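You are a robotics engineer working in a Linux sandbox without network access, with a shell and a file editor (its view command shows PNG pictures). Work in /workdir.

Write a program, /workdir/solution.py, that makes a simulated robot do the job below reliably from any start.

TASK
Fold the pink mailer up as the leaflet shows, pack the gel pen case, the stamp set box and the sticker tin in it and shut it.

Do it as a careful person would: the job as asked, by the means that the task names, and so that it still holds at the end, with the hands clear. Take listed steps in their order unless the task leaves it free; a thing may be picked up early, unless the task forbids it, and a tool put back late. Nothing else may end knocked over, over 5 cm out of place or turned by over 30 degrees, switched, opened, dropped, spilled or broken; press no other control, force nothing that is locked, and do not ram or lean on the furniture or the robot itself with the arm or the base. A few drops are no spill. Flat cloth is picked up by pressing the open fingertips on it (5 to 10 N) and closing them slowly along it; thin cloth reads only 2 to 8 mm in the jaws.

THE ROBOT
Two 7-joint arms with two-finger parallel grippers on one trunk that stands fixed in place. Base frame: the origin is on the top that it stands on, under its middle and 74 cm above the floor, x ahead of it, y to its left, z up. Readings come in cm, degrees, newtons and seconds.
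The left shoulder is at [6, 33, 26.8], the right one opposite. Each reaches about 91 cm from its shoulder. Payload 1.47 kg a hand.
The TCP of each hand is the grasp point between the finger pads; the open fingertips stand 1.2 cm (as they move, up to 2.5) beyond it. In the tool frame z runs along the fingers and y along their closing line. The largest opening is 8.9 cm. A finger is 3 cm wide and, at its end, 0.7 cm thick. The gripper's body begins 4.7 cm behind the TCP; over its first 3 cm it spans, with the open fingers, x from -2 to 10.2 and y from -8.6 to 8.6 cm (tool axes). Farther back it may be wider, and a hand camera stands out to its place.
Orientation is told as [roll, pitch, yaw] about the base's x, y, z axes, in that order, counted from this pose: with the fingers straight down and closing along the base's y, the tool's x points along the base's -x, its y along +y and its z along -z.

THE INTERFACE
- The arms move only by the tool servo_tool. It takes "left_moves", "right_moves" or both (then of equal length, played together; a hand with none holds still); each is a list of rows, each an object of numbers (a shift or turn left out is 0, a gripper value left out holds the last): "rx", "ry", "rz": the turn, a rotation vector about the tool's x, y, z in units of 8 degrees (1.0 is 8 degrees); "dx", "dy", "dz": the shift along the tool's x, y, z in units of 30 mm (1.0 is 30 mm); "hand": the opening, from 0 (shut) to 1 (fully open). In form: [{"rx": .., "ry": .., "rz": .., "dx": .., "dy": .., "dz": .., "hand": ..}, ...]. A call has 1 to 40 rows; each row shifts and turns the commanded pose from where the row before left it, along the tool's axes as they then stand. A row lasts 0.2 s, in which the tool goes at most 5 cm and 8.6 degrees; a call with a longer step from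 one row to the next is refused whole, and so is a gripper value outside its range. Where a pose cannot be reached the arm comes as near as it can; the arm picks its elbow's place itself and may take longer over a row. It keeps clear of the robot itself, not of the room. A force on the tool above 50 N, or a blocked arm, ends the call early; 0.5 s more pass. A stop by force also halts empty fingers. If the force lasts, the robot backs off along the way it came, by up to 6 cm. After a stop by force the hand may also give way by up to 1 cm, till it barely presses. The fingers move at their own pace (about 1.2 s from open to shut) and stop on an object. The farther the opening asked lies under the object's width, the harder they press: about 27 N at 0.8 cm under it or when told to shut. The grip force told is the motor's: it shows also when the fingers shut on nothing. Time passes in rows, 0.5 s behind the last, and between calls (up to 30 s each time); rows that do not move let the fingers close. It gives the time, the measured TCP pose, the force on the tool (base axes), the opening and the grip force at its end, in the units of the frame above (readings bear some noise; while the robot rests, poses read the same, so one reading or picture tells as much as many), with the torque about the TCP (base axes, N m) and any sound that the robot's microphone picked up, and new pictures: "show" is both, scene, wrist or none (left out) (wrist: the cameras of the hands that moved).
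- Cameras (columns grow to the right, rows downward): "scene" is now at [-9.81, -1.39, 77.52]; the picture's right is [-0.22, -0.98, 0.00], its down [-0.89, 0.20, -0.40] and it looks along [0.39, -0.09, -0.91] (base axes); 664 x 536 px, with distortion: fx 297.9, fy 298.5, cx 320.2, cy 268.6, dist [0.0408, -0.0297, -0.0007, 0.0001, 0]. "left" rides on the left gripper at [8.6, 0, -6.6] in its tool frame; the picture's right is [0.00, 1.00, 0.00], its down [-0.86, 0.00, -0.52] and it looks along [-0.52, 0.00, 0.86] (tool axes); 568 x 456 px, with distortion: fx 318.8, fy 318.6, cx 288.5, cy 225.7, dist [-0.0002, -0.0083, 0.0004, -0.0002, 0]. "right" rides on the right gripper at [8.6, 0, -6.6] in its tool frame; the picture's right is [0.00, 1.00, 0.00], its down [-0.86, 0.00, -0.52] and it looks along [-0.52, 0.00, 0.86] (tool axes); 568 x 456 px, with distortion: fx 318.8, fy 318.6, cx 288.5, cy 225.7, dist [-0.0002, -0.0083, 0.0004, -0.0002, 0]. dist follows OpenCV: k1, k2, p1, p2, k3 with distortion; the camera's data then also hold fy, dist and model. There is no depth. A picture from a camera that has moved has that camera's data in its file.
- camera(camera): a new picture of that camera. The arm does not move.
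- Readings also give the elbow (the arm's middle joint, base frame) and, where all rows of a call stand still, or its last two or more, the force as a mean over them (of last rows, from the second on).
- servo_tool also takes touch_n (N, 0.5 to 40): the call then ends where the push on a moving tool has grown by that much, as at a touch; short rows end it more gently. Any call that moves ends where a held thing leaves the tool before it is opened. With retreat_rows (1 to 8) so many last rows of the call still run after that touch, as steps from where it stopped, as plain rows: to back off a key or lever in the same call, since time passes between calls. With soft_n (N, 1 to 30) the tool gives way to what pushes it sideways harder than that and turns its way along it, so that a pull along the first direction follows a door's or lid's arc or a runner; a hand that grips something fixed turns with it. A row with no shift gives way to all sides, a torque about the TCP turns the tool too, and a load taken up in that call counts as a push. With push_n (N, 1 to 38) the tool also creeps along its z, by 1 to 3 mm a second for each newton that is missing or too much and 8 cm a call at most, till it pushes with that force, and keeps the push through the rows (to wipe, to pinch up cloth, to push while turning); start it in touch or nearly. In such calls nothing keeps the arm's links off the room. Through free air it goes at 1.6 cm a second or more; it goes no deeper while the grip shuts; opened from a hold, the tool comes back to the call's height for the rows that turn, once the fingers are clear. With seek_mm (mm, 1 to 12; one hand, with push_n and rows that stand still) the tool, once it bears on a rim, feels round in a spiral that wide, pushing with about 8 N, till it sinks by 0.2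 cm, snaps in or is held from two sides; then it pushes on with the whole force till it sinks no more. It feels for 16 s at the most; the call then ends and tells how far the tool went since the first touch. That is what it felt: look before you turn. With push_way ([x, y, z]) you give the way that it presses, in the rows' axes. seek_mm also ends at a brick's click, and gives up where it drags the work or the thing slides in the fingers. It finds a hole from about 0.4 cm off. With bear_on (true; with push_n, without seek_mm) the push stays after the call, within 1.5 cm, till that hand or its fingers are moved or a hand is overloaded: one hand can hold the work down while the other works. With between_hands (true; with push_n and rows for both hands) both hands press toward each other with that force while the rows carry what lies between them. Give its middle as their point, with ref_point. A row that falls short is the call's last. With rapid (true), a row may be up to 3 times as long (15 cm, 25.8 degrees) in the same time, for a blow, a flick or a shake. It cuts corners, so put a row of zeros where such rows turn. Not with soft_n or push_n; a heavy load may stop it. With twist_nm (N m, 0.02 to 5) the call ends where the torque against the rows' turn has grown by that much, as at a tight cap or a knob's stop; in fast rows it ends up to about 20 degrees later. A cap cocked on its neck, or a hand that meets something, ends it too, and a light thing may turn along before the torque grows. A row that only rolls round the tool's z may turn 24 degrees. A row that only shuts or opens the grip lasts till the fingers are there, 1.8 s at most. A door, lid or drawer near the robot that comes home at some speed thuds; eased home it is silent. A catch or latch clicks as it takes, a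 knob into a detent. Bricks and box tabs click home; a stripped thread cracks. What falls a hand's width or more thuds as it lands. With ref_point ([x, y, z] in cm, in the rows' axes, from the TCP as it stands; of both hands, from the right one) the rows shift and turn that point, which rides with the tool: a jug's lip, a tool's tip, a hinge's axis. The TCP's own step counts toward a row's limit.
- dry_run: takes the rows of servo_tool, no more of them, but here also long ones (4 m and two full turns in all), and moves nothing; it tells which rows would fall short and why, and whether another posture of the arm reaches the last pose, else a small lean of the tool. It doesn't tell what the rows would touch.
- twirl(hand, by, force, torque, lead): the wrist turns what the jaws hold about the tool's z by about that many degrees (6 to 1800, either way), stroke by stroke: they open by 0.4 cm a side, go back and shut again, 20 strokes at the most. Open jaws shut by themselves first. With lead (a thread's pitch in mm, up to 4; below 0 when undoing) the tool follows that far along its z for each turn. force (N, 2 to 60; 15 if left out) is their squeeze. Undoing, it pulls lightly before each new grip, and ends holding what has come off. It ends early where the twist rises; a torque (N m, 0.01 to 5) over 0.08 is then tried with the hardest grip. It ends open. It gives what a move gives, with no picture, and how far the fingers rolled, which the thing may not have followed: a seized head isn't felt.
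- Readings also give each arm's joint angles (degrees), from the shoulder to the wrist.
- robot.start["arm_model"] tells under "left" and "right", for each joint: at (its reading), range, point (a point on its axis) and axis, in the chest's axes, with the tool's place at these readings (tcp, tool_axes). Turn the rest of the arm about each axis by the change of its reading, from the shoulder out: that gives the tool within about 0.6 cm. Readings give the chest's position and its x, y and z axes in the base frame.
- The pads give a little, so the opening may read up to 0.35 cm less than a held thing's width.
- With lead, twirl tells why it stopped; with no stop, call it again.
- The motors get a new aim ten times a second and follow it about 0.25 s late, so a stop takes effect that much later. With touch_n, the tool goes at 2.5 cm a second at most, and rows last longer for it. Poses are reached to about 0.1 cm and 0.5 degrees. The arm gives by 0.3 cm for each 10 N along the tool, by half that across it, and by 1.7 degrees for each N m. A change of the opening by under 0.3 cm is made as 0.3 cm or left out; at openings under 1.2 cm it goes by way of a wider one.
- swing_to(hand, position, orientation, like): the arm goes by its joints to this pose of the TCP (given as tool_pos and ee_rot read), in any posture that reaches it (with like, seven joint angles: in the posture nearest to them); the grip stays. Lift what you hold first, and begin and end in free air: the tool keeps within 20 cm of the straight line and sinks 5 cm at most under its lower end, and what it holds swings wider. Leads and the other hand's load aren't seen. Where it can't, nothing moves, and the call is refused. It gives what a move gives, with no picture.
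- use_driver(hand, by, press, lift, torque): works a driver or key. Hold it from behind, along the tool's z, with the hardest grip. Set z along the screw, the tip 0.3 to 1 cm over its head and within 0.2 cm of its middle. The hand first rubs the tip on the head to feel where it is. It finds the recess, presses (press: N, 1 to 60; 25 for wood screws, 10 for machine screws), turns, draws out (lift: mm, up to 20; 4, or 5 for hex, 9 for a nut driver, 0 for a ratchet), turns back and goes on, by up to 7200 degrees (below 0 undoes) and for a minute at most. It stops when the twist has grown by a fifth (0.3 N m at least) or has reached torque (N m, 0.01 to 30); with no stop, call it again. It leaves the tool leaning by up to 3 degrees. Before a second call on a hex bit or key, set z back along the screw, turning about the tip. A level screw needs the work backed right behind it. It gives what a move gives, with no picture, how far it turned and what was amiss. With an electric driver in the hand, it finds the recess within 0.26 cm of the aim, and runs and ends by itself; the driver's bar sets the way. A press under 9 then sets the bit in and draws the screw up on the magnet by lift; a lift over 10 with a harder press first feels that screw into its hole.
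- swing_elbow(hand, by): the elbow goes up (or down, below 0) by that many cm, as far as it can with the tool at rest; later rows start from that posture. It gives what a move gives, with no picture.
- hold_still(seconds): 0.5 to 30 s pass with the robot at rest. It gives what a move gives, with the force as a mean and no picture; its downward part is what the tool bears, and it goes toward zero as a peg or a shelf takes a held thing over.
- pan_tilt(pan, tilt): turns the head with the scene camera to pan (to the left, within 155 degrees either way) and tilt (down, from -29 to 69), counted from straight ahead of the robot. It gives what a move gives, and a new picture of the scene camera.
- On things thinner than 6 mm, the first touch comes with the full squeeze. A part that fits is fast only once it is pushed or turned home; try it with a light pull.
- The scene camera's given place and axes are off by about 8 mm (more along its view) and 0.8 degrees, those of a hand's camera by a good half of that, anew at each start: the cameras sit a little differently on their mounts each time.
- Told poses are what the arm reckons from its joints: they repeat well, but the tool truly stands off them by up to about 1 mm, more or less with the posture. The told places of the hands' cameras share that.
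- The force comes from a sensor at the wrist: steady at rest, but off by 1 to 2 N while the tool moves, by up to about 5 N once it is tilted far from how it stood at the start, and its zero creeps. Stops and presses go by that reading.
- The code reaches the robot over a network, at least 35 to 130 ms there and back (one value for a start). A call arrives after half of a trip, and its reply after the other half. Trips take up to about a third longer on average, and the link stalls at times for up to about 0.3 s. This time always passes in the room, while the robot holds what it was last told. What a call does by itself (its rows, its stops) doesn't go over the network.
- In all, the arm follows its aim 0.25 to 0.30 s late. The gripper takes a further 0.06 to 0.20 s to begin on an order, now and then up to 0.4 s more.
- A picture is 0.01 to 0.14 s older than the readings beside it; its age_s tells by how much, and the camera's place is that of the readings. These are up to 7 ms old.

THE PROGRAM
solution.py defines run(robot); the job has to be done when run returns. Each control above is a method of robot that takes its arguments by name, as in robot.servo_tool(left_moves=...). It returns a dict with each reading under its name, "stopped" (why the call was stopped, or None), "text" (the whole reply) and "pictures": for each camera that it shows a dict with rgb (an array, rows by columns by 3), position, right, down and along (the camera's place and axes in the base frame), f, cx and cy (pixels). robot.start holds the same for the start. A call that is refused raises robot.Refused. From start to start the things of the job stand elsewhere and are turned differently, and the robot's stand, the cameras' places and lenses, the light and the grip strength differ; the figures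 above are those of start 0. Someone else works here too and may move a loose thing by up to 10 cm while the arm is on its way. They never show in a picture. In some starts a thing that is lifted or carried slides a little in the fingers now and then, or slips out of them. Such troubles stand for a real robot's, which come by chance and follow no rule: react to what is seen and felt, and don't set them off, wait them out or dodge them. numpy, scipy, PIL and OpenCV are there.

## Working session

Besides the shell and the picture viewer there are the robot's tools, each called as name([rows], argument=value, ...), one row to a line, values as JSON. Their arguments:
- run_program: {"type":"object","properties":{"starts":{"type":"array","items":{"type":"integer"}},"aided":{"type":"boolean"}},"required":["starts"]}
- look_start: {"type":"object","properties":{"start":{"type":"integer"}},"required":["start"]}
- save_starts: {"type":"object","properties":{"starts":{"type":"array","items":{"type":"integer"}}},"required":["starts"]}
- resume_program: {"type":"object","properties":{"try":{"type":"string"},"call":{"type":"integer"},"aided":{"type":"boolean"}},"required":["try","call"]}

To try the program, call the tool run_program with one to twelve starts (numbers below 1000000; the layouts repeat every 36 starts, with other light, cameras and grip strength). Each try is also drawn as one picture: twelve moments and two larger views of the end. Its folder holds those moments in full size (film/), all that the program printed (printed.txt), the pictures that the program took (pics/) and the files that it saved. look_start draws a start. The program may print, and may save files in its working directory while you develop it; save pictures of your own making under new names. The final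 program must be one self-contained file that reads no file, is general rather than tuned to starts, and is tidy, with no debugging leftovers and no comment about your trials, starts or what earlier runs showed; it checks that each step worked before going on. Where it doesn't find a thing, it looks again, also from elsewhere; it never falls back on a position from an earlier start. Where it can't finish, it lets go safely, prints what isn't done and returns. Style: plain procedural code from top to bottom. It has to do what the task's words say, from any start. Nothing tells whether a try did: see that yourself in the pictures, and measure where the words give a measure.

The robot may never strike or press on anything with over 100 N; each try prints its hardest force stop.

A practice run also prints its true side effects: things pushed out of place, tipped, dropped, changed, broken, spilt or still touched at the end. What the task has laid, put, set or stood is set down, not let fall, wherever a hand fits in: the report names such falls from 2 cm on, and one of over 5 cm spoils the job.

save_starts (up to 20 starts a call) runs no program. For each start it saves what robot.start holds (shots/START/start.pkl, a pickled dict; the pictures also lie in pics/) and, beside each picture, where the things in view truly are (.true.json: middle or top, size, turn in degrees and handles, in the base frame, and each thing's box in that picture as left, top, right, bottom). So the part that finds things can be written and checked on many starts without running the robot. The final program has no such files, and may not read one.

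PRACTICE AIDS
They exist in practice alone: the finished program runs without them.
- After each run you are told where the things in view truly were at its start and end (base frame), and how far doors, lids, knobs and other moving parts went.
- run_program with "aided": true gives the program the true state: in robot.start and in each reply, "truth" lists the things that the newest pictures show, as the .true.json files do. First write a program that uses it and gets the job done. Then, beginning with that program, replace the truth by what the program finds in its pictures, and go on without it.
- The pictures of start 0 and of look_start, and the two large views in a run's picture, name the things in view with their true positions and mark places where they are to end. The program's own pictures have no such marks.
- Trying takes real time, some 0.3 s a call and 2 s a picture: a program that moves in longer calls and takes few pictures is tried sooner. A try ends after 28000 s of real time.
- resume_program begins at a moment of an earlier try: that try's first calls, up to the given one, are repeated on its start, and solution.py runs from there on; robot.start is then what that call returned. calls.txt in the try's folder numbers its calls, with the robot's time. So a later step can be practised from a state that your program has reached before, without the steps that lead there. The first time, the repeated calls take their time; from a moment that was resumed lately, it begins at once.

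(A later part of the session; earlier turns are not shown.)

```bash
cd /workdir/src; cat e_ways.py f_plan.py
```

```text
# ---------------------------------------------------------------- the hands' ways round the mailer
# A way is a list of waypoints in the mailer's frame, for the left hand. The right hand takes its mirror image.

MIRROR = np.diag([1.0, -1.0, 1.0, 1.0])
RIM, LIFTED = 7.0, 75
HINGE = np.array([-HALF_DEPTH, 0, 6.89])


def sided(hand, way):
    return way if hand == 'left' else [(MIRROR @ T @ MIRROR, width) for T, width in way]


def leaning(lean, camera=X, ahead=0.0):
    """Tool axes with the wrist leaning out to the side, and perhaps a little to the front."""
    return turn(Y, ahead) @ tool_axes(Z * cos(lean) + Y * sin(lean), camera)


def pokes(points, lean=52, ahead=0.0):
    """Shut fingers that come in from the side."""
    return [fingers_at(point, leaning(lean, X, ahead)) for point in points]


def prop(point, axes):
    """Shut fingers with their lowest corner on a point."""
    return fingers_at(point, axes, 0.0, -np.sign(np.round(axes[2, :2], 3)) * [1.4, 0.6])


def pad(x, y, z, tilt, width=FULL, lean=0.0):
    """The front finger's tip on a point, the hand closing across the front wall."""
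    axes = leaning(lean, Y, tilt)
    return fingers_at([x, y, z], axes, width, (0, width / 2 * np.sign(axes[0, 1])))


def front_pinch(y=4.0, z=3.0, width=0.0, angle=90):
    """Fingers on either side of the front wall, which stands at an angle."""
    T, _ = fingers_at([HALF_DEPTH, y, z], leaning(15, Y), max(width, CARD))
    return about([HALF_DEPTH, 0, CARD / 2], Y, 90 - angle) @ T, width


def straddle(x, y, z, width):
    """Fingers on either side of a side wall."""
    return fingers_at([x, y, z], leaning(0, X, 4), width)


def roller(y, z, lean, width):
    """The inner finger's tip on a point, the hand closing across a side wall."""
    axes = leaning(lean, X, 4)
    return fingers_at([0.5, y, z], axes, width, (0, -np.sign(axes[1, 1]) * width / 2))


def on_rim(y, z):
    return fingers_at([0, y, z], leaning(20, Y), FULL, (-1.5, 0))


def edges(points, y=2.0, edge=-1, ahead=6):
    """The rear (-1) or front (1) lower corner of shut fingers on points (x, z)."""
    axes = leaning(50, X, ahead)
    return [fingers_at([x, y, z], axes, 0.0, (1.5 * edge, -0.65 * np.sign(axes[2, 1]))) for x, z in points]


LOOKOUT = pokes([(6, 17, 22)], 25)
WING_VIEW, LID_VIEW = pokes([(-6, 21, 19)], 42), pokes([(0, 22, 15)], 50)
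OVERLOOK = [fingers_at([-4, 11, 24], leaning(15, -Y))]
ON_FLOOR = [fingers_at([0, 0, CARD], leaning(0), 7.0), fingers_at([0, 6, CARD], leaning(20, Y), 7.0, (1.5, 0))]


def lifting_way(y):
    """The front finger goes under the half raised front wall, carries its edge up and ends astride the wall."""
    y = min(y + 5, 4)
    way = [pad(13.5, y, 2, 15), pad(13, y, 0.25, 15)]
    for angle in (8, 16, 24, 32, 42, 52, 62, 73):
        x, z = HALF_DEPTH + 0.15 * sin(angle) + WALL * cos(angle), 0.15 - 0.15 * cos(angle) + WALL * sin(angle)
        bite, lag = np.interp(angle, [32, 50], [0.5, 0.1]), np.interp(angle, [8, 42, 73], [0.7, 0.9, 3.4])
        way.append(pad(x - bite - lag * sin(15) / cos(15), y, max(0.25, z - lag), 15, lean=np.interp(angle, [42, 73], [0, 15])))
    return way + [pad(6.75, y, 2.85, 15, 1.5, 15), front_pinch(y, angle=LIFTED)]


def tipped(angle):
    """How the front wall moves when the floor is tipped over the back crease and the wall is kept nearly upright."""
    return (shift(z=-np.interp(angle, [60, 90], [0, 0.15])) @ about([-HALF_DEPTH, 0, CARD / 2], -Y, angle)
            @ about([HALF_DEPTH, 0, CARD / 2], -Y, min(5, angle / 9) - angle))


def ear_way(end, wall, up):
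    """Round an ear of the front (1) or back (-1) wall, which stands at an angle, folding it in."""
    sweep = [(-2.6 if end > 0 else -3.3, 13.3), (1.0, 13.1), (3.5, 11.6), (5.2, 9.6), (5.0, 7.5), (4.0, 5.9), (2.9, 5.2)]
    return pokes([(end * (HALF_DEPTH + up * cos(wall) - inside * sin(wall)), y,
                   CARD / 2 + up * sin(wall) + max(0, inside - 1.5) * cos(wall)) for inside, y in sweep])


TO_FRONT_EAR = pokes([(8.4, 16, 11)])
TO_BACK_EAR = pokes([(1, 6, 3), (0, 9, 3.5), (0, 12, 5), (-1, 17.5, 4), (-9.5, 17.5, 3)])
FROM_BACK_EAR = pokes([(-2, 5.4, 3), (-1.2, 5.4, 9), (0, 17.5, 11)])
RIGHTING_BACK = pokes([(-15, 17.5, 12), (-15, 12.8, 12), (-6, 12.8, 13.5), (-11, 12.8, 13.5), (-11, 17.5, 13.5), (0, 17.5, 13)])
UNDER_SIDE = [roller(26, 11, 42, 0), roller(25, 2.8, 42, 0), roller(21.6, 2.8, 42, 0)]
SIDE_UP = [roller(9.7 + 12.3 * cos(a), 12.3 * sin(a), 43, np.interp(a, [10, 85], [0, 5.0])) for a in (25, 40, 55, 70, 85)]
SIDE_OVER = [roller(*row) for row in (
    (9.0, 11.0, 40, 5.0), (7.4, 10.0, 30, 4.8), (6.6, 8.8, 20, 4.6), (6.5, 7.0, 10, 4.5), (6.5, 5.8, 0, 4.4), (6.5, 4.2, 0, 3.9),
    (6.5, 2.3, 0, 3.5), (6.8, 1.9, 0, 3.1), *[(9.8 - width, 0.95, 0, width) for width in np.arange(2.8, 1.2, -0.3)], (8.75, 0.95, 0, 1.0))]
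SIDE_AGAIN = [roller(*row) for row in (
    (14, 14, 50, 7.0), (14, 8.6, 50, 7.0), (10, 8.6, 50, 7.0), (7.8, 9.6, 50, 7.0), (6.2, 10, 50, 7.0), (6.6, 8.5, 40, 5.2), (6.5, 7.0, 20, 4.5))] + SIDE_OVER[4:]


def wing_way(lid):
    """Round a wing of the lid, which leans forward by an angle, folding it in; and the way out again.
    The push begins low down and far out, where it bends the wing's crease sooner than the lid's."""
    sweep = [(7, 19, 5.6), (-3.6, 19, 2.7), (-3.6, 12.5, 2.7), (0, 12.5, 2.7), (1.8, 11.7, 2.9), (3.2, 10.5, 3.8), (4.6, 8.6, 5.0),
             (4.8, 6.3, 5.6), (3.6, 4.6, 5.6), (2.0, 3.8, 5.6)]
    out = [(5.7, 4.5, 5.6), (8.2, 7, 5.6), (8.7, 17, 5.6)]
    return [pokes(apply(about(HINGE, Y, lid), HINGE + part)) for part in (sweep, out)]


def bending_way():
    """Against the lid's inside, bending it back."""
    spots = [apply(about(HINGE, Y, angle), HINGE + [1.7, 3.8, 6.5]) for angle in (0, -20, -40, -62)]
    return pokes([(1, 15, 14), (0, 3.8, 13.4)] + spots, ahead=18)


def lid_spot(lid, along):
    """A point (x, z) on the lid's outside."""
    return apply(about(HINGE, Y, lid), HINGE + [-CARD / 2, 0, along])[::2]


def behind_lid(lid):
    return [edges([lid_spot(lid - 15, 9.5)], y, 1, 0)[0] for y in (19, 6)]


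TUCK_BEND = edges([(9.5, 7.3), (9.45, 4.5), (9.35, 1.7), (8.75, 2.6), (7.9, 4.0), (6.9, 5.8), (5.8, 7.4), (4.4, 7.8)])
TUCK_ROUND = edges([(6.5, 7.6), (10, 8), (10.5, 14), (6.3, 14.5)])
TUCK_IN = edges([(6.3, 12), (5.6, 10.9), (4.5, 10.6), (3.1, 10.7), (3.3, 9.6), (3.8, 8.4), (4.3, 7.5)])
LID_HOME = edges([lid_spot(a, 10) for a in (58, 70, 78, 85, 90, 91.5)], 2, 1, 0)


def item_grasp(end, lean, back):
    """Fingers across an item, in the frame under its middle, with the camera over one end and the wrist leaning to the other."""
    axes = tool_axes(Z * cos(lean) - end * X * sin(lean), end * X)
    return pose([-end * back, 0, 0.4 + 1.5 * sin(lean)], axes)


GRASPS = [item_grasp(end, lean, back) for lean, back in ((0, 0.0), (20, 0.0), (20, 2.4)) for end in (1, -1)]


# ---------------------------------------------------------------- choosing where to work

COLUMNS = np.array([(6.0, 33.0, 6.3), (6.0, -33.0, 6.3), (-7.0, 0.0, 5.5)])
COARSE_HAND = np.array([(0, 0, 1.2, 1.6), (0, 3, -6.5, 3.2), (0, -3, -6.5, 3.2), (8.8, 0, -6.8, 3.0), (0, 0, -13, 5.5), (0, 0, -25, 5.2)])
STEPS = np.array([1.5, 1.5, 6.0])
# For each stage: the panels that lie flat, and how far forward the floor needs the table under it.
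FLAT, WALLED, FORMED = ('floor', 'outer', 'inner', 'back', 'wing', 'tuck'), ('floor', 'outer', 'inner'), ('floor',)
BORNE = {FLAT: 0.0, WALLED: 3.5, FORMED: 4.5}


def inside_table(dark):
    """How far each spot is inside the table's edges. They are square to each other, and the dark floor shows beyond them."""
    cells = plane(MAP_CORNER, MAP_SIZE, 1.0, 0.0)[..., :2]

    def edge(angle, floor):
        out = cells @ [cos(angle), sin(angle)]
        steps = np.correlate(np.histogram(out[floor], np.arange(0.5, 120))[0], np.repeat([-1, 1], 4))
        return steps.max(), np.argmax(steps) + 4.0 - out

    longest = max(range(360), key=lambda angle: edge(angle, dark)[0])
    inside = np.full(dark.shape, 100.0)
    for angle in longest + np.arange(0, 360, 90):
        step, gap = edge(angle, dark & (inside > 1))
        if step > 50:
            inside = np.minimum(inside, gap)
    return inside


def map_room(pictures, B):
    """Notes how far each spot of the table is from its edge and from the low and the tall things on it."""
    seen, pink, dark, table = (layer > 0.5 for layer in map_layers(pictures))
    cells = plane(MAP_CORNER, MAP_SIZE, 1.0, 0.0)
    blank = np.zeros(seen.shape, np.uint8)
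    for corners in BLANK_OUTLINES:
        cv2.fillPoly(blank, [np.round(apply(B, [(*p, 0) for p in corners])[:, 1::-1] - MAP_CORNER[::-1]).astype(np.int32)], 1)
    STATE['room'] = {'table': inside_table(dark & (cells[..., 0] > -5))}
    things = (STATE['room']['table'] > 1) & seen & ~table & ~dark & ~ndimage.binary_dilation(blank, iterations=3)
    things = ndimage.binary_opening(things, np.ones((2, 2)))
    low = np.min([np.linalg.norm(cells - I[:3, 3], axis=-1) for I in STATE['items'].values()], 0) < 12
    for name, mask in (('low', things & low), ('tall', things & ~low)):
        mask[0, 0] = True
        mask = ndimage.binary_fill_holes(ndimage.binary_closing(mask, iterations=2) | mask)
        STATE['room'][name] = ndimage.distance_transform_edt(~mask) - ndimage.distance_transform_edt(mask)


def room(name, points):
    cells = (points[..., :2] - MAP_CORNER).reshape(-1, 2).T
    return ndimage.map_coordinates(STATE['room'][name], cells, order=1, mode='nearest').reshape(points.shape[:-1])


def column_gap(points):
    return np.min([np.hypot(points[..., 0] - x, points[..., 1] - y) - radius for x, y, radius in COLUMNS], 0)


def leeway(hand, frames, way, shortest=SHORTEST):
    """For each frame, the least room (cm) that the arm has along a way: to its limits, the robot and the things around."""
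    least = np.full(len(frames), np.inf)
    radii = COARSE_HAND[:, 3]
    for T, _ in way:
        poses = frames @ T
        length, balls = stretch(hand, poses), carried(poses, COARSE_HAND[:, :3])
        gaps = [column_gap(balls) - radii - 3] + [np.hypot(np.maximum(room(name, balls), 0), np.maximum(balls[..., 2] - top, 0)) - radii + 1.5
                                                   for name, top in (('low', 1.5), ('tall', 8))]
        apart = np.min(np.linalg.norm((balls - shoulder(OTHER[hand]))[..., :2], axis=-1) - 9.7 - 1.6 * radii, 1)
        least = np.min([least, apart, LONGEST + 1 - length, length - shortest, (174 - np.abs(wrist_roll(hand, poses))) / 5, *np.min(gaps, 2)], 0)
    return least


def worry(gap, wanted=3.0):
    return np.maximum(wanted - gap, 0) ** 2 + 25 * np.maximum(-gap, 0)


def unease(hand, frames, way, shortest=SHORTEST):
    return worry(leeway(hand, frames, sided(hand, way), shortest))


def lying_points(names):
    """Points round the edges of those panels whose names hold one of these words."""
    numbers = [number for number, name in enumerate(PANELS) if any(word in name for word in names)]
    return RIM_POINTS[np.isin(RIM_PANEL, numbers), 0][::6]


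def item_gap(points):
    return np.min([np.linalg.norm(np.maximum(np.abs(apply(inverse(I), points)[..., :2]) - np.array(ITEMS[name][0][:2]) / 2, 0), axis=-1)
                   for name, I in STATE['items'].items()], 0)


def crowding(frames, names):
    """How badly these panels, lying flat, would run into things, or the floor over the table's edge.
    For a toll, the side walls alone may lie over the rim of the items' board."""
    points = carried(frames, lying_points(names))
    corners = carried(frames, [(x, y, 0) for x in (-HALF_DEPTH, BORNE[names]) for y in (-HALF_WIDTH, HALF_WIDTH)])
    low, tall = room('low', points).min(1), room('tall', points).min(1)
    cost = worry(np.minimum(low, tall) - 0.5, 2.0)
    if names == WALLED:
        cost = np.minimum(cost, 6 + worry(np.min([low + 4.5, item_gap(points).min(1), tall], 0) - 0.5, 2.0))
    return 2 * cost + worry(room('table', corners).min(1), 2.0)


def lifting_choices():
    """Props on the floor for the helping hand, each with the place, nearly in line, where the leading hand pushes on the front edge."""
    return [(prop([-2.9, y, CARD], turn(Z, back) @ leaning(lean)), 3.5 - y)
            for lean in (35, 48) for y in (4.5, 8.0, 1.0) for back in (30, 5, 55)]


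def tipping_choices():
    """Props on the back wall for the helping hand, well to the side of the leading hand."""
    return [prop([-10.5, max(y, 8 - STATE['pinch']), CARD], turn(Z, back) @ leaning(lean, -Y))
            for lean, back, y in ((40, 45, 5), (48, 30, 6), (48, 12, 7.5))]


def lifting_unease(lead, frames):
    leading = {y: unease(lead, frames, [pad(13, y, 0, 3), lifting_way(y)[0], *lifting_way(y)[-3::2]], UPRIGHT_SHORTEST) for y in (2.5, -1.0, -4.5)}
    return np.array([unease(OTHER[lead], frames, [spot]) + leading[y] + 0.2 * k for k, (spot, y) in enumerate(lifting_choices())])


def tipping_unease(lead, frames):
    way = [(tipped(angle) @ front_pinch(STATE['pinch'])[0], 0) for angle in (0, 90, 138)]
    swept = column_gap(carried(frames, lying_points(('tuck', 'wing', 'back ear', 'inner')))).min(1)
    return (np.array([unease(OTHER[lead], frames, [spot]) + k for k, spot in enumerate(tipping_choices())])
            + unease(lead, frames, way, UPRIGHT_SHORTEST) + worry(swept - 0.5, 2.0))


def walls_unease(lead, frames):
    both = ear_way(1, 90, 3)[::6] + TO_BACK_EAR[-1:] + ear_way(-1, 80, 1.5)[::6] + [UNDER_SIDE[1], SIDE_UP[-1], SIDE_OVER[-1]]
    return unease(lead, frames, both + [front_pinch(STATE['pinch']), bending_way()[-1]]) + unease(OTHER[lead], frames, both + RIGHTING_BACK[:2])


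def grasp_leeway(hand, frames):
    """For each grasp and each frame of an item, the room that the arm has, less a toll for the less plain grasps."""
    return np.array([leeway(hand, frames, [(shift(z=z) @ G @ shift(z=-2), 0) for z in (3, 12)]) - 0.7 * (k // 2) for k, G in enumerate(GRASPS)])


def closing_unease(lead, frames):
    wing = [wing_way(-20)[0][k] for k in (1, 2, -1)]
    total = unease(lead, frames, wing + [front_pinch(2), *behind_lid(-20), TUCK_BEND[2], LID_HOME[-1]])
    total += unease(OTHER[lead], frames, wing + [on_rim(9.1, RIM)])
    putting = {hand: grasp_leeway(hand, frames @ flat_pose(0, 0, 90)).reshape(-1, 2, len(frames)).max(1) for hand in HANDS}
    for I in STATE['items'].values():
        taking = {hand: grasp_leeway(hand, I[None]).reshape(-1, 2, 1).max(1) for hand in HANDS}
        total += worry(np.max([np.minimum(taking[hand], putting[hand]) for hand in HANDS], (0, 1))) / 2
        x, y, _ = np.einsum('nji,nj->in', frames[:, :3, :3], I[:3, 3] - frames[:, :3, 3])
        total += worry(np.hypot(np.maximum(np.abs(x + 3) - 8.5, 0), np.maximum(np.abs(y) - 14.2, 0)) - 7, 5.0) / 3
    return total


def grid_round(B, turns=11):
    """Poses of the mailer round its present one."""
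    offsets = np.stack(np.meshgrid(*[np.arange(-n, n + 1) for n in (16, 22, turns)], indexing='ij'), -1)
    spots = offsets * STEPS + [B[0, 3], B[1, 3], yaw_of(B)]
    frames = np.tile(np.eye(4), (spots.size // 3, 1, 1))
    frames[:, :2, 3] = spots.reshape(-1, 3)[:, :2]
    frames[:, :3, :3] = Rotation.from_euler('z', spots.reshape(-1, 3)[:, 2:], degrees=True).as_matrix()
    return spots, frames


def cheapest_path(spots, toll, cost):
    """The poses from the grid's middle to where the cost, with the tolls on the way there, is least."""
    toll, cost = toll.reshape(spots.shape[:3]), cost.reshape(spots.shape[:3])
    start = tuple(np.array(toll.shape) // 2)
    strides = 0.1 * np.linalg.norm(np.indices((3, 3, 3)) - 1, axis=0)
    total = np.full(toll.shape, 1e9)
    total[start] = 0.0
    for _ in range(60):
        total = np.minimum(total, ndimage.grey_erosion(total, structure=-strides, mode='nearest') + toll)
    cell = np.unravel_index(np.argmin(total + cost + 2 * (total > 0)), total.shape)
    STATE['planned'] = round(total[cell], 1), round(cost[cell], 1)  # dev
    path = [spots[cell]]
    padded = np.pad(total, 1, constant_values=1e9)
    while cell != start:
        near = padded[tuple(slice(c, c + 3) for c in cell)] + strides
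        near[1, 1, 1] = 1e9
        cell = tuple(np.array(cell) + np.unravel_index(np.argmin(near), near.shape) - 1)
        path.append(spots[cell])
    path = np.array(path[::-1])
    path[1:-1] = (path[:-2] + path[1:-1] + path[2:]) / 3
    return [flat_pose(*spot) for spot in path[1:]]


def plan_slide(lead, lying):
    """Where to slide the mailer by its front wall for the next stage, with an eye on the later ones."""
    spots, frames = grid_round(STATE['box'])
    crowded = crowding(frames, lying)
    cost = closing_unease(lead, frames)
    if lying != FORMED:
        cost = 0.2 * np.minimum(cost, 30) + walls_unease(lead, frames)
    if lying == FLAT:
        cost = 0.2 * np.minimum(cost, 30) + tipping_unease(lead, frames).min(0)
    x, y, yaw = spots.reshape(-1, 3).T
    askew = (yaw / 25) ** 2 + (np.maximum(33 - x, 0) / 5) ** 2 + (np.maximum(np.abs(y) - 30, 0) / 12) ** 2
    pinch = front_pinch(STATE['pinch'], angle=LIFTED if lying == FLAT else 90)
    return cheapest_path(spots, 0.05 * (crowded + unease(lead, frames, [pinch], UPRIGHT_SHORTEST)), cost + crowded + askew)


def starting_unease(lead, frames):
    return lifting_unease(lead, frames).min(0) + unease(OTHER[lead], frames, LOOKOUT) / 8 + 6 * (SIDE[lead] * frames[:, 1, 3] < 0)


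def dragging_leeway(hand, spot):
    """The room that an arm has with its fingertips on a spot of the floor; more than is needed hardly counts."""
    gap = leeway(hand, STATE['box'][None], sided(hand, [spot]))[0]
    return min(gap, 4) + 0.01 * gap - 0.3 * (spot is not ON_FLOOR[0])


def plan_drag(hand, spot):
    """Where to drag the flat blank so that both hands get at it. Dragging does not turn it."""
    spots, frames = grid_round(STATE['box'], 0)
    crowded = crowding(frames, FLAT)
    cost = np.min([starting_unease(lead, frames) for lead in HANDS], 0)
    return cheapest_path(spots, 0.1 * (crowded + unease(hand, frames, [spot])), cost + crowded)
```

```bash
cd /workdir/src; sed -n 1,400p g_steps.py
```

```text
# ---------------------------------------------------------------- finding things

def in_place(hand, way):
    return placed(STATE['box'], sided(hand, way))


def follow(hand, way, step=3.0, swivel=8.0):
    way = in_place(hand, way)
    if not move(hand, way, step, swivel) and pose_gap(measured(hand), way[-1][0]) > 1.5:
        raise Trouble(f'the {hand} hand could not go its way')


def lay_down(hand, G):
    """Lowers the mailer onto the table, which it meets early if it has slid in the fingers."""
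    move(hand, in_place(hand, [(G, 0.0)]), 0.5, 3.0, touch_n=14)


def go_to(hand, way, height=0.0):
    """Brings a hand through free air to a waypoint by the mailer."""
    if not travel(hand, eased(hand, in_place(hand, way)[0]), height):
        raise Trouble(f'the {hand} hand could not get to its place')


def raised(waypoint, height):
    return shift(z=height) @ waypoint[0], waypoint[1]


def survey():
    """Looks over the table from above until the blank and the things to pack are found."""
    move_hands({hand: [(aim(hand)[0], 0.0)] for hand in HANDS})
    pictures, fits = [], {name: (0.0, None) for name in ITEMS}
    for x, y, z, lean, enough in ((38, 36, 45, 15, 2.0), (46, 36, 45, 38, 0.42), (36, 20, 32, 15, 0.42), (30, 58, 45, 15, 0.38), (52, 20, 45, 30, 0.3)):
        for hand in HANDS:
            waypoint = sided(hand, [fingers_at([x, y, z], tool_axes(Z * cos(lean) - X * sin(lean), X))])[0]
            if len(pictures) < 2 and swing(hand, waypoint) or travel(hand, waypoint):
                pictures.append(take_picture(hand))
                for name in ITEMS:
                    fits[name] = max(fits[name], find_item(pictures[-1], name, MAP_CORNER, MAP_SIZE, 0.4), key=lambda fit: fit[0])
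        note('survey', [round(float(fit), 2) for fit, _ in fits.values()])
        B = find_blank(pictures) if all(fit > enough for fit, _ in fits.values()) else None
        if B is not None:
            STATE['items'] = {name: I for name, (_, I) in fits.items()}
            STATE['box'] = fit_mailer(pictures, B, {})[0]
            map_room(pictures[:4], STATE['box'])
            return
    raise Trouble('the blank or one of the things to pack is not to be seen')


def look(hand, loose=(), picture=None):
    """Updates the mailer's pose and its loose creases from a hand's camera. Tells whether it was seen well."""
    picture = picture or take_picture(hand)
    B, folds, rough = STATE['box'], STATE['folds'], not STATE['mount'][hand].any()
    fits = [fit_mailer([picture], B, folds, loose, rough)]
    if fits[0][3] < 0.75:
        guesses = [(B, dict(folds, **{name: folds.get(name, 0) + change})) for name in loose[:1] for change in (-45, -30, -15, 15, 30)]
        fits += [fit_mailer([picture], *guess, loose, rough) for guess in guesses + [(search_mailer(picture, B, folds), folds)]]
    B, folds, _, share = max(fits, key=lambda fit: fit[3] + 0.1 * (fit is fits[0]))
    STATE['share'] = share  # dev
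    if share > 0.5:
        STATE['box'], STATE['folds'] = B, folds
    return share > 0.5


def look_flat(hand, picture=None):
    """Looks at the blank, whose front wall may have kept a bend."""
    return look(hand, tuple(STATE['folds']), picture)


def calibrate(lead):
    """Views the flat blank from two sides with each camera, to learn where it lies and how the cameras sit."""
    for _ in range(3):
        pictures, poses = [], []
        for hand in (lead, OTHER[lead]):
            if within_reach(hand, LOOKOUT):
                travel(hand, eased(hand, in_place(hand, LOOKOUT)[0]))
        for hand in (lead, OTHER[lead]):
            for way in (OVERLOOK, LOOKOUT):
                if within_reach(hand, way) and travel(hand, eased(hand, in_place(hand, way)[0])):
                    untwist(hand)
                    picture = take_picture(hand)
                    if look_flat(hand, picture):
                        pictures.append(picture)
                        poses.append(STATE['box'])
        if len(poses) > 1 and max(pose_gap(B, poses[-1]) for B in poses) < 2.5:
            B, _, mounts, share = fit_mailer(pictures, STATE['box'], STATE['folds'], calibrate=True)
            note('calibrated', len(pictures), round(share, 2), {h: m.round(1) for h, m in mounts.items()})
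            if share > 0.7:
                STATE['box'], STATE['mount'] = B, mounts
                return
    raise Trouble('the blank is not to be seen well enough')


# ---------------------------------------------------------------- folding the tray

def set_folds(**angles):
    STATE['folds'].update({name.replace('_', ' '): angle for name, angle in angles.items()})


def feel_down(hand, push, depth, step):
    """Lowers a hand step by step, by a depth at most, until it bears on something with this force."""
    zero = force(hand)[2]
    for _ in range(int(depth / step)):
        nudge(hand, -step * Z)
        if force(hand)[2] - zero > push:
            return


def drag():
    """Where the flat blank lies too near or too far, drags it by its floor. Gives the hand that is to lead."""
    for _ in range(6):
        before = STATE['box']
        cost, lead = min((starting_unease(hand, before[None])[0], hand) for hand in HANDS)
        hand, spot = max(((hand, spot) for hand in HANDS for spot in ON_FLOOR), key=lambda choice: dragging_leeway(*choice))
        path = plan_drag(hand, spot)[:7] if cost > 12 else []
        note('lead', lead, round(cost), [np.round([*B[:2, 3], yaw_of(B)]) for B in [STATE['box']] + path[-1:]], STATE.get('planned'))
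        if len(path) < 2:
            break
        park(OTHER[hand])
        go_to(hand, [raised(spot, 20)])
        if look_flat(hand) and pose_gap(before, STATE['box']) < 3:
            follow(hand, [raised(spot, 0.6)])
            press_down(hand, 11)
            G = inverse(before) @ aim(hand)[0]
            move(hand, [(B @ G, spot[1]) for B in path], 1.5)
            nudge(hand, 20 * Z)
            STATE['box'] = path[len(path) * 2 // 3]
        if not look_flat(hand):
            check(hand, tuple(STATE['folds']))
    return lead


def lift_front(hand, y):
    """Raises the front wall by friction on its edge, gets a finger under it and pinches it. Tells whether it is held."""
    follow(hand, [pad(13.0, y, 1.0, 3), pad(12.9, y, 0.25, 3)])
    feel_down(hand, 2.5, 0.5, 0.12)
    for inward, down in ((1.0, 0.25), (0.35, 0.1)):
        nudge(hand, STATE['box'][:3, :3] @ [-inward, 0, -down], 0.2)
    arc = [pad(HALF_DEPTH + WALL * cos(a) - 0.9, y, (WALL - 0.5) * sin(a) - 0.25, 3) for a in (4, 10, 20, 30, 42)]
    for way, step in ((arc, 0.5), ([pad(13.5, y, 4, 3)] + lifting_way(y)[:-2], 3.0), (lifting_way(y)[-2:], 0.5)):
        if not move(hand, in_place(hand, way), step):
            return False
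    return 0.15 < grip(hand, 0) < 0.6


def raise_front(lead, attempt):
    """One hand pins the floor while the other raises the front wall. Later attempts pin it in other ways."""
    helper, before = OTHER[lead], STATE['box']
    costs = lifting_unease(lead, before[None])[:, 0]
    good = [k for k in np.argsort(costs) if costs[k] < costs.min() + 10]
    spot, y = lifting_choices()[good[attempt // 2 % len(good)]]
    note('  pin', good[attempt // 2 % len(good)], len(good), costs.min().round(), y)
    go_to(lead, [pad(13.4, y + 4, 13, 3)])
    go_to(helper, [raised(spot, 8)])
    if look_flat(lead) and pose_gap(before, STATE['box']) < 2:
        pinned = move(helper, in_place(helper, [raised(spot, 0.4)]), 2.0) and press_down(helper, 33, 0.035)
        held = pinned and look_flat(lead) and lift_front(lead, y)
        nudge(helper, 11 * Z)
        if held:
            set_folds(front=LIFTED)
            STATE['pinch'] = min(y + 5, 4)
            return True
        grip(lead, FULL)
        nudge(lead, 9 * Z)
        set_folds(front=15)
    go_to(helper, LOOKOUT)
    check(lead, tuple(STATE['folds']))
    return False


def holding(hand, least=0.15):
    if opening(hand) < least:
        raise Trouble(f'the mailer has slipped from the {hand} hand')


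def slide(lead, lying):
    """Slides the mailer by its front wall to a good place for the next stage; the other hand goes along above it.
    A side wall that is to pass over the items' board is tilted up meanwhile."""
    helper = OTHER[lead]
    path = plan_slide(lead, lying)
    note('plan', lying[-1], len(path), [np.round([*B[:2, 3], yaw_of(B)]) for B in path[-1:]], STATE['planned'])
    if path:
        go_to(helper, LOOKOUT)
        G, points = inverse(STATE['box']) @ aim(lead)[0], lying_points(lying)
        over = points[room('low', carried(np.array(path), points)).min(0) < 0.5]
        side = np.sign(over[:, 1].sum()) * (lying == WALLED)
        tilt = shift(z=0.4 * abs(side)) @ about([0, -side * HALF_WIDTH, 0], X, 3.5 * side)
        note('  tilt', side)
        poses = [B @ tilt for B in [STATE['box']] + path] + path[-1:] if side else path
        move_hands({lead: [(B @ G, 0.0) for B in poses], helper: [eased(helper, placed(B, sided(helper, LOOKOUT))[0]) for B in poses]}, 2.2, 6.0)
        STATE['box'] = measured(lead) @ inverse(G)
        STATE['box'] = flat_pose(*STATE['box'][:2, 3], yaw_of(STATE['box']))
        holding(lead)
    return bool(path)


def within_reach(hand, way):
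    return leeway(hand, np.eye(4)[None], [eased(hand, in_place(hand, way)[0])])[0] > -1


def check(hand, loose=()):
    """Looks at the mailer from the side, and from above if that shows too little. Gives the picture."""
    for way in (LOOKOUT, pokes([(12, 18, 28)], 15), pokes([(8, 6, 36)], 0)):
        if within_reach(hand, way):
            go_to(hand, way)
            untwist(hand)
            picture = take_picture(hand)
            if look(hand, loose, picture):
                return picture
    raise Trouble('the mailer is not to be seen as it should be')


def own_grip(hand):
    """The pose that a hand holds in the mailer's frame, as the left hand's."""
    return sided(hand, [(inverse(STATE['box']) @ aim(hand)[0], 0.0)])[0][0]


def pin_back(hand):
    """Pins the back wall in the first way that the arm can reach. Gives that waypoint."""
    for k in np.argsort(tipping_unease(OTHER[hand], STATE['box'][None])[:, 0]):
        spot = tipping_choices()[k]
        way = in_place(hand, [raised(spot, height) for height in (12, 3, 0.4)])
        note('  pin back', k)
        if travel(hand, eased(hand, way[0])) and move(hand, way[1:]) and press_down(hand, 15):
            return spot
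        nudge(hand, max(14 - measured(hand)[2, 3], 0) * Z)
        go_to(hand, LOOKOUT)
    raise Trouble('the back wall could not be pinned')


def tip_floor(lead):
    """Tips the floor over the pinned back wall, so far that the crease keeps most of a right angle, and lays it down again."""
    helper, G, zero = OTHER[lead], own_grip(lead), force(lead)[2]
    spot = pin_back(helper)
    follow(lead, [(tipped(a) @ G, 0.0) for a in np.linspace(0, 105, 12)[1:]])
    # Once the helper has gone, only the pressure on the floor keeps the back wall from sliding.
    sunk = 0.0
    while sunk < 0.7 and force(lead)[2] - zero < 11:
        sunk += 0.12
        nudge(lead, -0.12 * Z)
    follow(helper, [(shift(-0.5, 0.5, 1.7) @ spot[0], 0.0), (shift(-4, 15, 20) @ spot[0], 0.0)])
    go_to(helper, pokes([(4, 21, 24)], 25))
    for angles in ((110, 115), (120, 125), (130, 134, 138)):
        note('  tip', angles[0], round(sunk, 2), force(lead).round())
        if not move(lead, in_place(lead, [(shift(z=-sunk * (138 - a) / 33) @ tipped(a) @ G, 0.0) for a in angles])) or force(lead)[2] - zero > 30:
            break
    else:
        wait(10)
    follow(lead, [(tipped(a) @ G, 0.0) for a in np.linspace(angles[0], 8, 13)[1:]])
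    lay_down(lead, G)


def raise_back(lead):
    helper = OTHER[lead]
    follow(lead, [(about([HALF_DEPTH, 0, CARD / 2], Y, LIFTED - 90) @ own_grip(lead), 0.0)], 1.0, 4.0)
    set_folds(front=90)
    check(helper)
    for _ in range(3):
        tip_floor(lead)
        holding(lead)
        set_folds(back=66)
        check(helper, ('back',))
        if STATE['folds']['back'] > 57:
            return
    raise Trouble('the back wall does not stay up')


def fold_ears(hand, up):
    """Folds the two ears on one side in, far enough to spring back to a right angle."""
    follow(hand, TO_FRONT_EAR + ear_way(1, 90, 3))
    wait(3)
    follow(hand, TO_BACK_EAR + ear_way(-1, min(STATE['folds']['back'] + 3, 90), up))
    wait(3)
    follow(hand, FROM_BACK_EAR)
    set_folds(**{hand + ' front ear': 92, hand + ' back ear': 92})


def right_walls(hand, angle):
    """Presses two pinched ears down, so that their walls come up by an angle."""
    nudge(hand, lag(hand) * Z)
    zero = force(hand)[2]
    feel_down(hand, 4, 1.6, 0.2)
    goal = measured(hand)[2, 3] - 0.085 * angle
    for _ in range(24):
        over, push = measured(hand)[2, 3] - goal, force(hand)[2] - zero
        if over < 0.1 or push > 26:
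            break
        # The ears slide at about 11 N but stick at first; what the arm has given beyond that comes as a jump.
        nudge(hand, -np.clip(over - 0.15 - max(push - 11, 0) / 14, 0.04, 0.3) * Z)
    note('  pressed', round(angle), round(force(hand)[2] - zero), round(measured(hand)[2, 3] - goal, 2), round(measured(hand)[2, 3] - 2.4, 2))
    nudge(hand, (lag(hand) - 0.05) * Z, 0.3)
    set_folds(back=88, front=88)


def take_ears(hand):
    """Pinches the two folded ears and takes the mailer over from the other hand. The front wall is first made to lean
    like the back wall; pressing the ears down then rights both."""
    other, angle = OTHER[hand], np.clip(STATE['folds']['back'], 77.5, 79.5)
    hinge = STATE['box'] @ about([HALF_DEPTH, 0, CARD / 2], Y, 90 - angle) @ inverse(STATE['box'])
    move(other, placed(hinge, [aim(other)]), 1.0, 4.0)
    follow(hand, [straddle(0, 9, 10, 4.0), straddle(0, 9, 2.0, 4.0)])
    follow(hand, [straddle(0, 9.1, 2.0, 1.0)], 0.5)
    grip(hand, 0)
    holding(hand)
    grip(other, 3)
    nudge(other, 8 * Z)
    right_walls(hand, 89 - angle)


def roll_side(hand):
    """Raises a side wall, rolls it over the ears and presses its tabs into the floor, while the other hand holds the far side."""
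    other = OTHER[hand]
    G = own_grip(other)
    follow(hand, UNDER_SIDE[:1])
    follow(other, [(shift(z=1.5) @ about([0, HALF_WIDTH, 0], -X, 8) @ G, 0.0)], 1.0, 3.0)
    follow(hand, UNDER_SIDE[1:], 2.0)
    lay_down(other, G)
    holding(other)
    follow(hand, SIDE_UP, 2.0)
    clicks = STATE['clicks']
    for push, way in ((24, SIDE_OVER), (36, SIDE_AGAIN), (36, SIDE_AGAIN)):
        follow(hand, way, 1.0)
        jammed = grip(hand, 0) > 1.3
        note('side', hand, 'width', opening(hand), 'clicks', STATE['clicks'] - clicks)
        nudge(hand, -0.3 * Z)
        grip(hand, 3)
        follow(hand, [straddle(0.5, 9.25, 9, 3)])
        if jammed:
            continue
        follow(hand, [straddle(0.5, 9.2, 8.7, 0)])
        grip(hand, 0)
        follow(hand, [straddle(0.5, 9.2, 7.6, 0)])
        press_down(hand, push)
        nudge(hand, (lag(hand) + 2) * Z)
        note('  clicks', STATE['clicks'] - clicks)
        if STATE['clicks'] >= clicks + 2:
            break
        # Ears that ride high keep the wall's top from closing; the other hand presses its side down too.
        feel_down(other, 6, 0.6, 0.2)
    if STATE['clicks'] == clicks:
        raise Trouble(f'the tabs of the {hand} side have not clicked home')
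    set_folds(**{f'{hand} {name}': 90 for name in ('outer', 'top', 'inner', 'front ear', 'back ear')})


def take_side(hand):
    """Pinches a finished side wall and takes the mailer over from the other hand."""
    other = OTHER[hand]
    follow(hand, [straddle(0.5, 9.25, 9.5, 3.5)])
    grip(hand, 3.5)
    follow(hand, [straddle(0.5, 9.25, 2.3, 3.5)])
    follow(hand, [straddle(0.5, 9.25, 2.3, 1.3)], 0.5)
    grip(hand, 0)
    holding(hand, 0.6)
    grip(other, 3)
    follow(other, [straddle(0, 9.25, 10, 3)])


def bend_lid_back(hand):
    """Leaves the lid leaning back, to make room for a hand in the tray."""
    follow(hand, bending_way())
    wait(3)
    follow(hand, bending_way()[3:4] + pokes([(0, 5, 14.5), (2, 16, 15)]))
    set_folds(lid=-21)


def take_front(hand, y):
    go_to(hand, [front_pinch(y, 10.5, 2.4)])
    grip(hand, 2.4)
    follow(hand, [front_pinch(y, 3, 2.4)])
    follow(hand, [front_pinch(y)])
    grip(hand, 0)
    holding(hand)


def let_go(hand):
    grip(hand, 2.4)
    nudge(hand, 8 * Z)


def fold_tray():
    """Folds the blank into an open tray. Gives the hand that has led."""
    for attempt in range(6):
        lead = drag()
        calibrate(lead)
        if raise_front(lead, attempt):
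            break
    else:
        raise Trouble('the front wall could not be raised')
    helper = OTHER[lead]
    slide(lead, FLAT)
    raise_back(lead)
    if slide(lead, WALLED):
        check(helper, ('back',))
    fold_ears(helper, 1.5)
    follow(helper, RIGHTING_BACK)
    set_folds(back=79)
    check(helper, ('back',))
    take_ears(helper)
    check(lead)
    bend_lid_back(lead)
    check(lead, ('lid',))
```

```bash
cd /workdir/src; sed -n 401,760p g_steps.py
```

```text
    fold_ears(lead, 1.8)
    check(lead, ('lid', 'back'))
    if STATE['folds']['back'] < 85.5:
        right_walls(helper, min(88 - STATE['folds']['back'], 6))
    roll_side(lead)
    take_side(lead)
    check(helper, ('lid',))
    roll_side(helper)
    set_folds(front=89, back=89)
    check(helper, ('lid',))
    let_go(lead)
    STATE['pinch'] = 4.0
    if plan_slide(lead, FORMED):
        take_front(lead, 4)
        slide(lead, FORMED)
        let_go(lead)
    return lead


# ---------------------------------------------------------------- packing

OVER_RIM, OVER_LID = 10.0, 29.0


def lid_gap(way, load):
    """How far a hand keeps from the lid on a way, with a load of this length in its fingers."""
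    points = rim_points(STATE['box'], STATE['folds'])[:, 0]
    points = points[points[:, 2] > RIM + 1]
    gaps = []
    for T, width in way:
        balls = np.vstack([hand_balls(width), [(x * max(load / 2 - 1.5, 0), 0, 1.5, 2.8 * bool(load)) for x in (-1, 0, 1)]])
        gaps.append(np.min(np.linalg.norm(apply(T, balls[:, :3])[:, None] - points, axis=-1) - balls[:, 3:]))
    return min(gaps)


def cross(hand, waypoint, load=0.0):
    """Takes a hand to a waypoint, by the side of the mailer or else over its lid."""
    here, B = aim(hand), STATE['box']
    ends = apply(inverse(B), [here[0][:3, 3], waypoint[0][:3, 3]])
    inner = np.argmin(np.linalg.norm(ends[:, :2], axis=1))
    T, width = (here, waypoint)[inner]
    asides = [[eased(hand, (B @ shift(x, y * np.sign(ends[1 - inner, 1])) @ inverse(B) @ T, width))] for x, y in ((1, 20), (3, 27))]
    for stops in [[]] + asides:
        way = sum((round_shoulder(hand, a, b) for a, b in zip([here] + stops, stops + [waypoint])), [])
        rows = split_into_rows({hand: way}, 2.0, 10.0)[hand]
        clear = lid_gap(rows, load) > min(3.0, lid_gap([here, waypoint], load) - 0.5)
        if clear and stretch(hand, np.array([T for T, _ in rows])).min() > UPRIGHT_SHORTEST:
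            note('  cross low', len(stops), round(lid_gap(rows, load), 1))
            if move(hand, way, 3.5, 8.4, carrying=bool(load)) or STATE['reply']['stopped']:
                return not STATE['reply']['stopped']
            break
    note('  cross high')
    return travel(hand, waypoint, OVER_LID, 3.5, bool(load))


def park(hand):
    """Puts a hand out to its side, where it leaves the table to the other one."""
    waypoint = sided(hand, [fingers_at([38, 66, 32], tool_axes(Z, X))])[0]
    if pose_gap(aim(hand)[0], waypoint[0]) > 1 and not travel(hand, waypoint, OVER_LID):
        raise Trouble(f'the {hand} hand could not get out of the way')


def spot_item(picture, name, reach=14.0):
    """Updates an item's pose from a picture, if it shows near its last place. Gives how far off it was, or None."""
    last = STATE['items'][name]
    margin, base = reach + 9, last[2, 3]
    fit, I = find_item(picture, name, last[:2, 3] - margin, (2 * margin,) * 2, 0.3, base)
    if fit > 0.3:
        fit, I = find_item(picture, name, I[:2, 3] - 10, (20, 20), 0.1, base, yaw_of(I) + np.arange(-6, 7))
    STATE['fit'] = fit  # dev
    if fit < 0.45:
        note('  item not seen', round(fit, 2))
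        return None
    STATE['items'][name] = I = I @ flat_pose(0, 0, 180 * (last[:3, 0] @ I[:3, 0] < 0))
    check_item(name, I, pose_gap(last, I))  # dev
    return pose_gap(last, I)


def rate_grasps(I, target):
    """For each hand and each grasp on an item, the room that the arm has, there and at the target."""
    rooms = {}
    for hand in HANDS:
        taking = grasp_leeway(hand, I[None])[:, 0]
        putting = grasp_leeway(hand, np.array([target, target @ flat_pose(0, 0, 180)])).max(1)
        rooms.update({(hand, k): min(a, b) + 0.01 * (a + b) - 0.6 * (k // 2) for k, (a, b) in enumerate(zip(taking, putting))})
    return rooms


def free_spot(name, wide, wanted):
    """How far along an item from the wanted place the open fingers miss the other items; and the side away from those."""
    length, width, _ = ITEMS[name][0]
    spots = np.array(sorted(np.linspace(-1, 1, 121) * (length / 2 + 0.7), key=lambda spot: abs(spot - wanted)))
    fingers = [(x, s * y, 0) for x in np.linspace(-1.5, 1.5, 7) for y in (width / 2, wide / 2 + 0.7) for s in (1, -1)]
    gaps, away = np.full(len(spots), 0.35), 0.0
    for other, I in STATE['items'].items():
        if other != name and not inside(other):
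            T = inverse(I) @ STATE['items'][name]
            gap = (np.abs(apply(T, spots[:, None, None] * X + fingers)[..., :2]) - np.array(ITEMS[other][0][:2]) / 2).max(2).min(1)
            away = -np.sign(inverse(T)[1, 3]) if gap[0] < gaps[0] else away
            gaps = np.minimum(gaps, gap)
    return spots[np.argmax(gaps)] - wanted, away


def spot_items(hand, name):
    """Updates the poses of an item and of those that lie near it. Gives how far off its own was, or None."""
    picture = take_picture(hand)
    for other, I in list(STATE['items'].items()):
        if other != name and not inside(other) and np.linalg.norm((I - STATE['items'][name])[:2, 3]) < 20:
            spot_item(picture, other)
    return spot_item(picture, name)


def pick(hand, name, G):
    """Looks at an item on the way down to it, grips it and lifts it. Gives the hand's pose in its frame, or None.
    An item that lies against another is only drawn aside by its end."""
    width = ITEMS[name][0][1]
    wide, along = width + (1.0 if inside(name) else 2.2), 0.0

    def over(height, gap=wide):
        T = STATE['items'][name] @ shift(along) @ G
        return eased(hand, fingers_at(T[:3, 3] + height * Z, T[:3, :3], gap))

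    if not cross(hand, over(13)):
        return None
    off = spot_items(hand, name)
    if off is None:
        seek_item(hand, name)
    if off is None or off > 4 or not move(hand, [over(4)]):
        return None
    off = spot_items(hand, name)
    along, away = free_spot(name, wide, G[0, 3])
    note('  free spot', round(along, 1), away)
    if off is not None and off < 3 and move(hand, [over(3), over(2)]):
        if move(hand, [over(0)], 1.0) and lag(hand) < 0.5 + 0.3 * inside(name):
            move(hand, [over(lag(hand) + 0.1 if lag(hand) > 0.1 else 0, width)], 0.5)
            if abs(grip(hand, 0) - width) < 0.45:
                held = inverse(STATE['items'][name]) @ aim(hand)[0]
                if abs(along) > 1.5:
                    nudge(hand, 2.2 * away * STATE['items'][name][:3, 1] + 0.1 * Z, 0.6)
                    STATE['items'][name] = STATE['items'][name] @ shift(y=2.2 * away)
                elif nudge(hand, (OVER_RIM - STATE['items'][name][2, 3]) * Z, 2.0, carrying=True):
                    return held
    note('  pick failed', force(hand).round())
    grip(hand, wide)
    nudge(hand, 10 * Z)
    return None


def seek_item(hand, name):
    """Looks for an item from higher up, round its last place and then over the whole table."""
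    last = STATE['items'][name]
    for x, y in (last[:2, 3], (34, 25 * SIDE[hand]), (40, 0), (25, 55 * SIDE[hand])):
        if travel(hand, eased(hand, fingers_at([x + 5, y, 36], tool_axes(Z, X))), OVER_LID):
            fit, I = find_item(take_picture(hand), name, MAP_CORNER, MAP_SIZE, 0.4, 0.0)
            if fit > 0.36:
                STATE['items'][name] = I
                return
    raise Trouble(f'the {name} is not to be seen')


def inside(name):
    x, y, _ = apply(inverse(STATE['box']), STATE['items'][name][:3, 3])
    return abs(x) < HALF_DEPTH - 1.5 and abs(y) < HALF_WIDTH - 3


def packed(name):
    """Whether an item lies in the tray, clear of where the lid's wings and its tuck flap will go."""
    x, y, _ = np.abs(apply(inverse(STATE['box']) @ STATE['items'][name], [(*p, 0) for p in oblong(*ITEMS[name][0][:2])])).T
    return x.max() < 4.4 and y.max() < 7.2


def put(hand, name, held, level):
    """Carries an item to the tray, sets it down and looks at the two. The deeper the hand goes, the farther it keeps from the lid."""
    length, width, _ = ITEMS[name][0]

    def over(height, aside=0.0):
        return eased(hand, (shift(z=height) @ there @ held @ shift(aside), aim(hand)[1]))

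    for _ in range(3):
        places = [STATE['box'] @ flat_pose(1.2 - 0.3 * level, 0, yaw, level) for yaw in (90, -90)]
        there = max(places, key=lambda F: leeway(hand, F[None], [(held, 0)])[0])
        down = cross(hand, over(OVER_RIM - level), length + 2 * abs(held[0, 3])) and move(hand, [over(2.5)], 2.0, carrying=True, touch_n=12)
        down = down and move(hand, [over(0.25)], 1.0, carrying=True)
        note('  put', down, opening(hand), force(hand).round())
        if down or opening(hand) < width - 0.6 or 'left the tool' in (STATE['reply']['stopped'] or ''):
            break
        nudge(hand, (OVER_LID - measured(hand)[2, 3]) * Z, carrying=True)
        look(hand, ('lid',))
    else:
        raise Trouble(f'the {name} does not go into the tray')
    STATE['items'][name] = flat_pose(*(measured(hand) @ inverse(held))[:2, 3], yaw_of(there), level * down)
    grip(hand, width + 0.8)
    nudge(hand, max(12 - measured(hand)[2, 3], 3) * Z)
    cross(hand, over(19, 3))
    picture = take_picture(hand)
    if not look(hand, (), picture):
        check(hand, ('lid',))
    if spot_item(picture, name) is None:
        seek_item(hand, name)
    note('  in box', np.round([*(inverse(STATE['box']) @ STATE['items'][name])[:2, 3], yaw_of(inverse(STATE['box']) @ STATE['items'][name]) % 180], 1))


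def pack_item(name, level):
    """Picks an item and puts it into the tray until it lies there well. A grasp that fails loses favour."""
    failed = []
    for _ in range(8):
        before = STATE['items'][name]
        rooms = rate_grasps(before, STATE['box'] @ flat_pose(0, 0, 90, level))
        hand, k = max(rooms, key=lambda choice: rooms[choice] - 1.5 * failed.count(choice))
        note('  with', hand, k, round(rooms[hand, k], 1))
        park(OTHER[hand])
        untwist(hand)
        held = pick(hand, name, GRASPS[k])
        if held is not None:
            put(hand, name, held, level)
        elif pose_gap(before, STATE['items'][name]) < 2:
            failed.append((hand, k))
            park(hand)
        if packed(name):
            return
    raise Trouble(f'the {name} could not be packed')


def pack():
    level = CARD
    for name in ITEMS:
        pack_item(name, level)
        level += ITEMS[name][0][2]


# ---------------------------------------------------------------- shutting

def sticks_out(picture, angles):
    """Whether a picture shows pink where the mailer would reach with some creases at these angles, but should not.
    Parts of the picture with other things behind them do not count."""
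    wanted, other = (silhouette(picture, STATE['box'], dict(STATE['folds'], **changes)) for changes in ({}, angles))
    for z in (0, 2, 4):
        for pixel in project(picture, plane(MAP_CORNER, MAP_SIZE, 1.0, z)[STATE['room']['tall'] < 1]):
            cv2.circle(wanted, tuple(int(c) for c in pixel), 5, 1, -1)
    region = (other > 0) & (cv2.dilate(wanted, np.ones((11, 11))) == 0) & (picture['free'] > 0)
    note('  sticks out', region.sum(), np.sum(picture['pink'][region] > 0.2))
    return np.sum(picture['pink'][region] > 0.2) > 0.35 * max(region.sum(), 200)


def fold_wing(hand):
    for _ in range(3):
        check(hand, ('lid',))
        sweep, out = wing_way(STATE['folds']['lid'])
        follow(hand, sweep)
        wait(4)
        follow(hand, out + pokes([(0, 21, 17)], 42) + WING_VIEW)
        set_folds(**{hand + ' wing': 97})
        if not sticks_out(take_picture(hand), {hand + ' wing': 25}):
            return
    raise Trouble(f'the {hand} wing of the lid does not stay folded')


def hold_by_rim(hand, push):
    go_to(hand, [on_rim(13, 12)])
    grip(hand, FULL)
    follow(hand, [on_rim(9.1, 9), on_rim(9.1, 7.7)])
    if not press_down(hand, push):
        raise Trouble('the tray could not be held down')


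def pressing(hand):
    return force(hand)[2] > 9


def tuck_flap(hand):
    """Pushes the lid down, bends its flap and leads that behind the front wall. Tells whether the tray has stayed in place."""
    start = STATE['folds']['lid']
    follow(hand, behind_lid(start))
    follow(hand, edges([lid_spot(a, 9.5) for a in (*np.arange(start, 80, 15), 80, 89)], 6, 1, 0), 2.0)
    wait(6)
    follow(hand, edges([lid_spot(84, 9.5)], 6, 1, 0) + edges([(8.9, 8.0)]) + TUCK_BEND[:-2], 1.0)
    if pressing(OTHER[hand]):
        follow(hand, TUCK_BEND[-2:], 1.0)
        wait(2)
    follow(hand, TUCK_ROUND, 2.0)
    if pressing(OTHER[hand]):
        follow(hand, TUCK_IN, 1.0)
        follow(hand, edges([(7, 8), (7, 14)]))
    return pressing(OTHER[hand])


def press_lid(hand):
    """Presses the lid home and tells whether it stays there."""
    follow(hand, edges([(4, 15)], 2, 1, 0))
    follow(hand, LID_HOME, 1.0)
    wait(6)
    nudge(hand, 8 * Z)
    set_folds(lid=90, tuck=90)
    follow(hand, LID_VIEW)
    picture = take_picture(hand)
    return look(hand, (), picture) and not any(sticks_out(picture, angles) for angles in ({'lid': 55, 'tuck': 50}, {'lid': 74}))


def shut(lead):
    helper = OTHER[lead]
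    for hand in HANDS:
        go_to(hand, LOOKOUT, 24)
    check(lead, ('lid',))
    take_front(lead, 2)
    fold_wing(helper)
    hold_by_rim(helper, 26)
    let_go(lead)
    fold_wing(lead)
    loose = ('lid',)
    for _ in range(4):
        follow(helper, [on_rim(9.6, 9), on_rim(13, 12)])
        check(lead, loose)
        hold_by_rim(helper, 33)
        try:
            if (STATE['folds'].get('tuck', 0) > 80 or tuck_flap(lead)) and press_lid(lead):
                return
        except Trouble:
            note('TROUBLE caught')
            nudge(lead, 8 * Z)
        set_folds(lid=55, tuck=40)
        loose = ('tuck', 'lid')
    raise Trouble('the lid does not stay shut')


def stand_clear():
    """Sets down what a hand still carries, lets go and raises both hands."""
    for hand in HANDS:
        take_measured_aim(hand)
        if aim(hand)[1] == 0 and opening(hand) > 3:
            nudge(hand, -measured(hand)[2, 3] * Z, 1.0, touch_n=6)
        if aim(hand)[1] == 0 and opening(hand) > 0.15:
            grip(hand, min(opening(hand) + 2.5, FULL))
    for hand in HANDS:
        nudge(hand, max(24 - measured(hand)[2, 3], 0) * Z)


def begin(robot):
    STATE.update(robot=robot, reply=robot.start, clicks=0, folds={}, items={}, pinch=4.0, mount={hand: np.zeros(6) for hand in HANDS})
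    STATE['aim'] = {hand: (measured(hand), opening(hand)) for hand in HANDS}
    load_arms(robot.start)


def run(robot):
    begin(robot)
    to_do = ['folding the mailer', 'packing it', 'shutting it']
    try:
        survey()
        lead = fold_tray()
        to_do.pop(0)
        pack()
        to_do.pop(0)
        shut(lead)
        print('Done: the mailer is folded, packed and shut.')
    except (Trouble, robot.Refused) as why:
        note('TROUBLE', why)
        print(f'Not done: {", ".join(to_do)}; {why}.')
    stand_clear()
```

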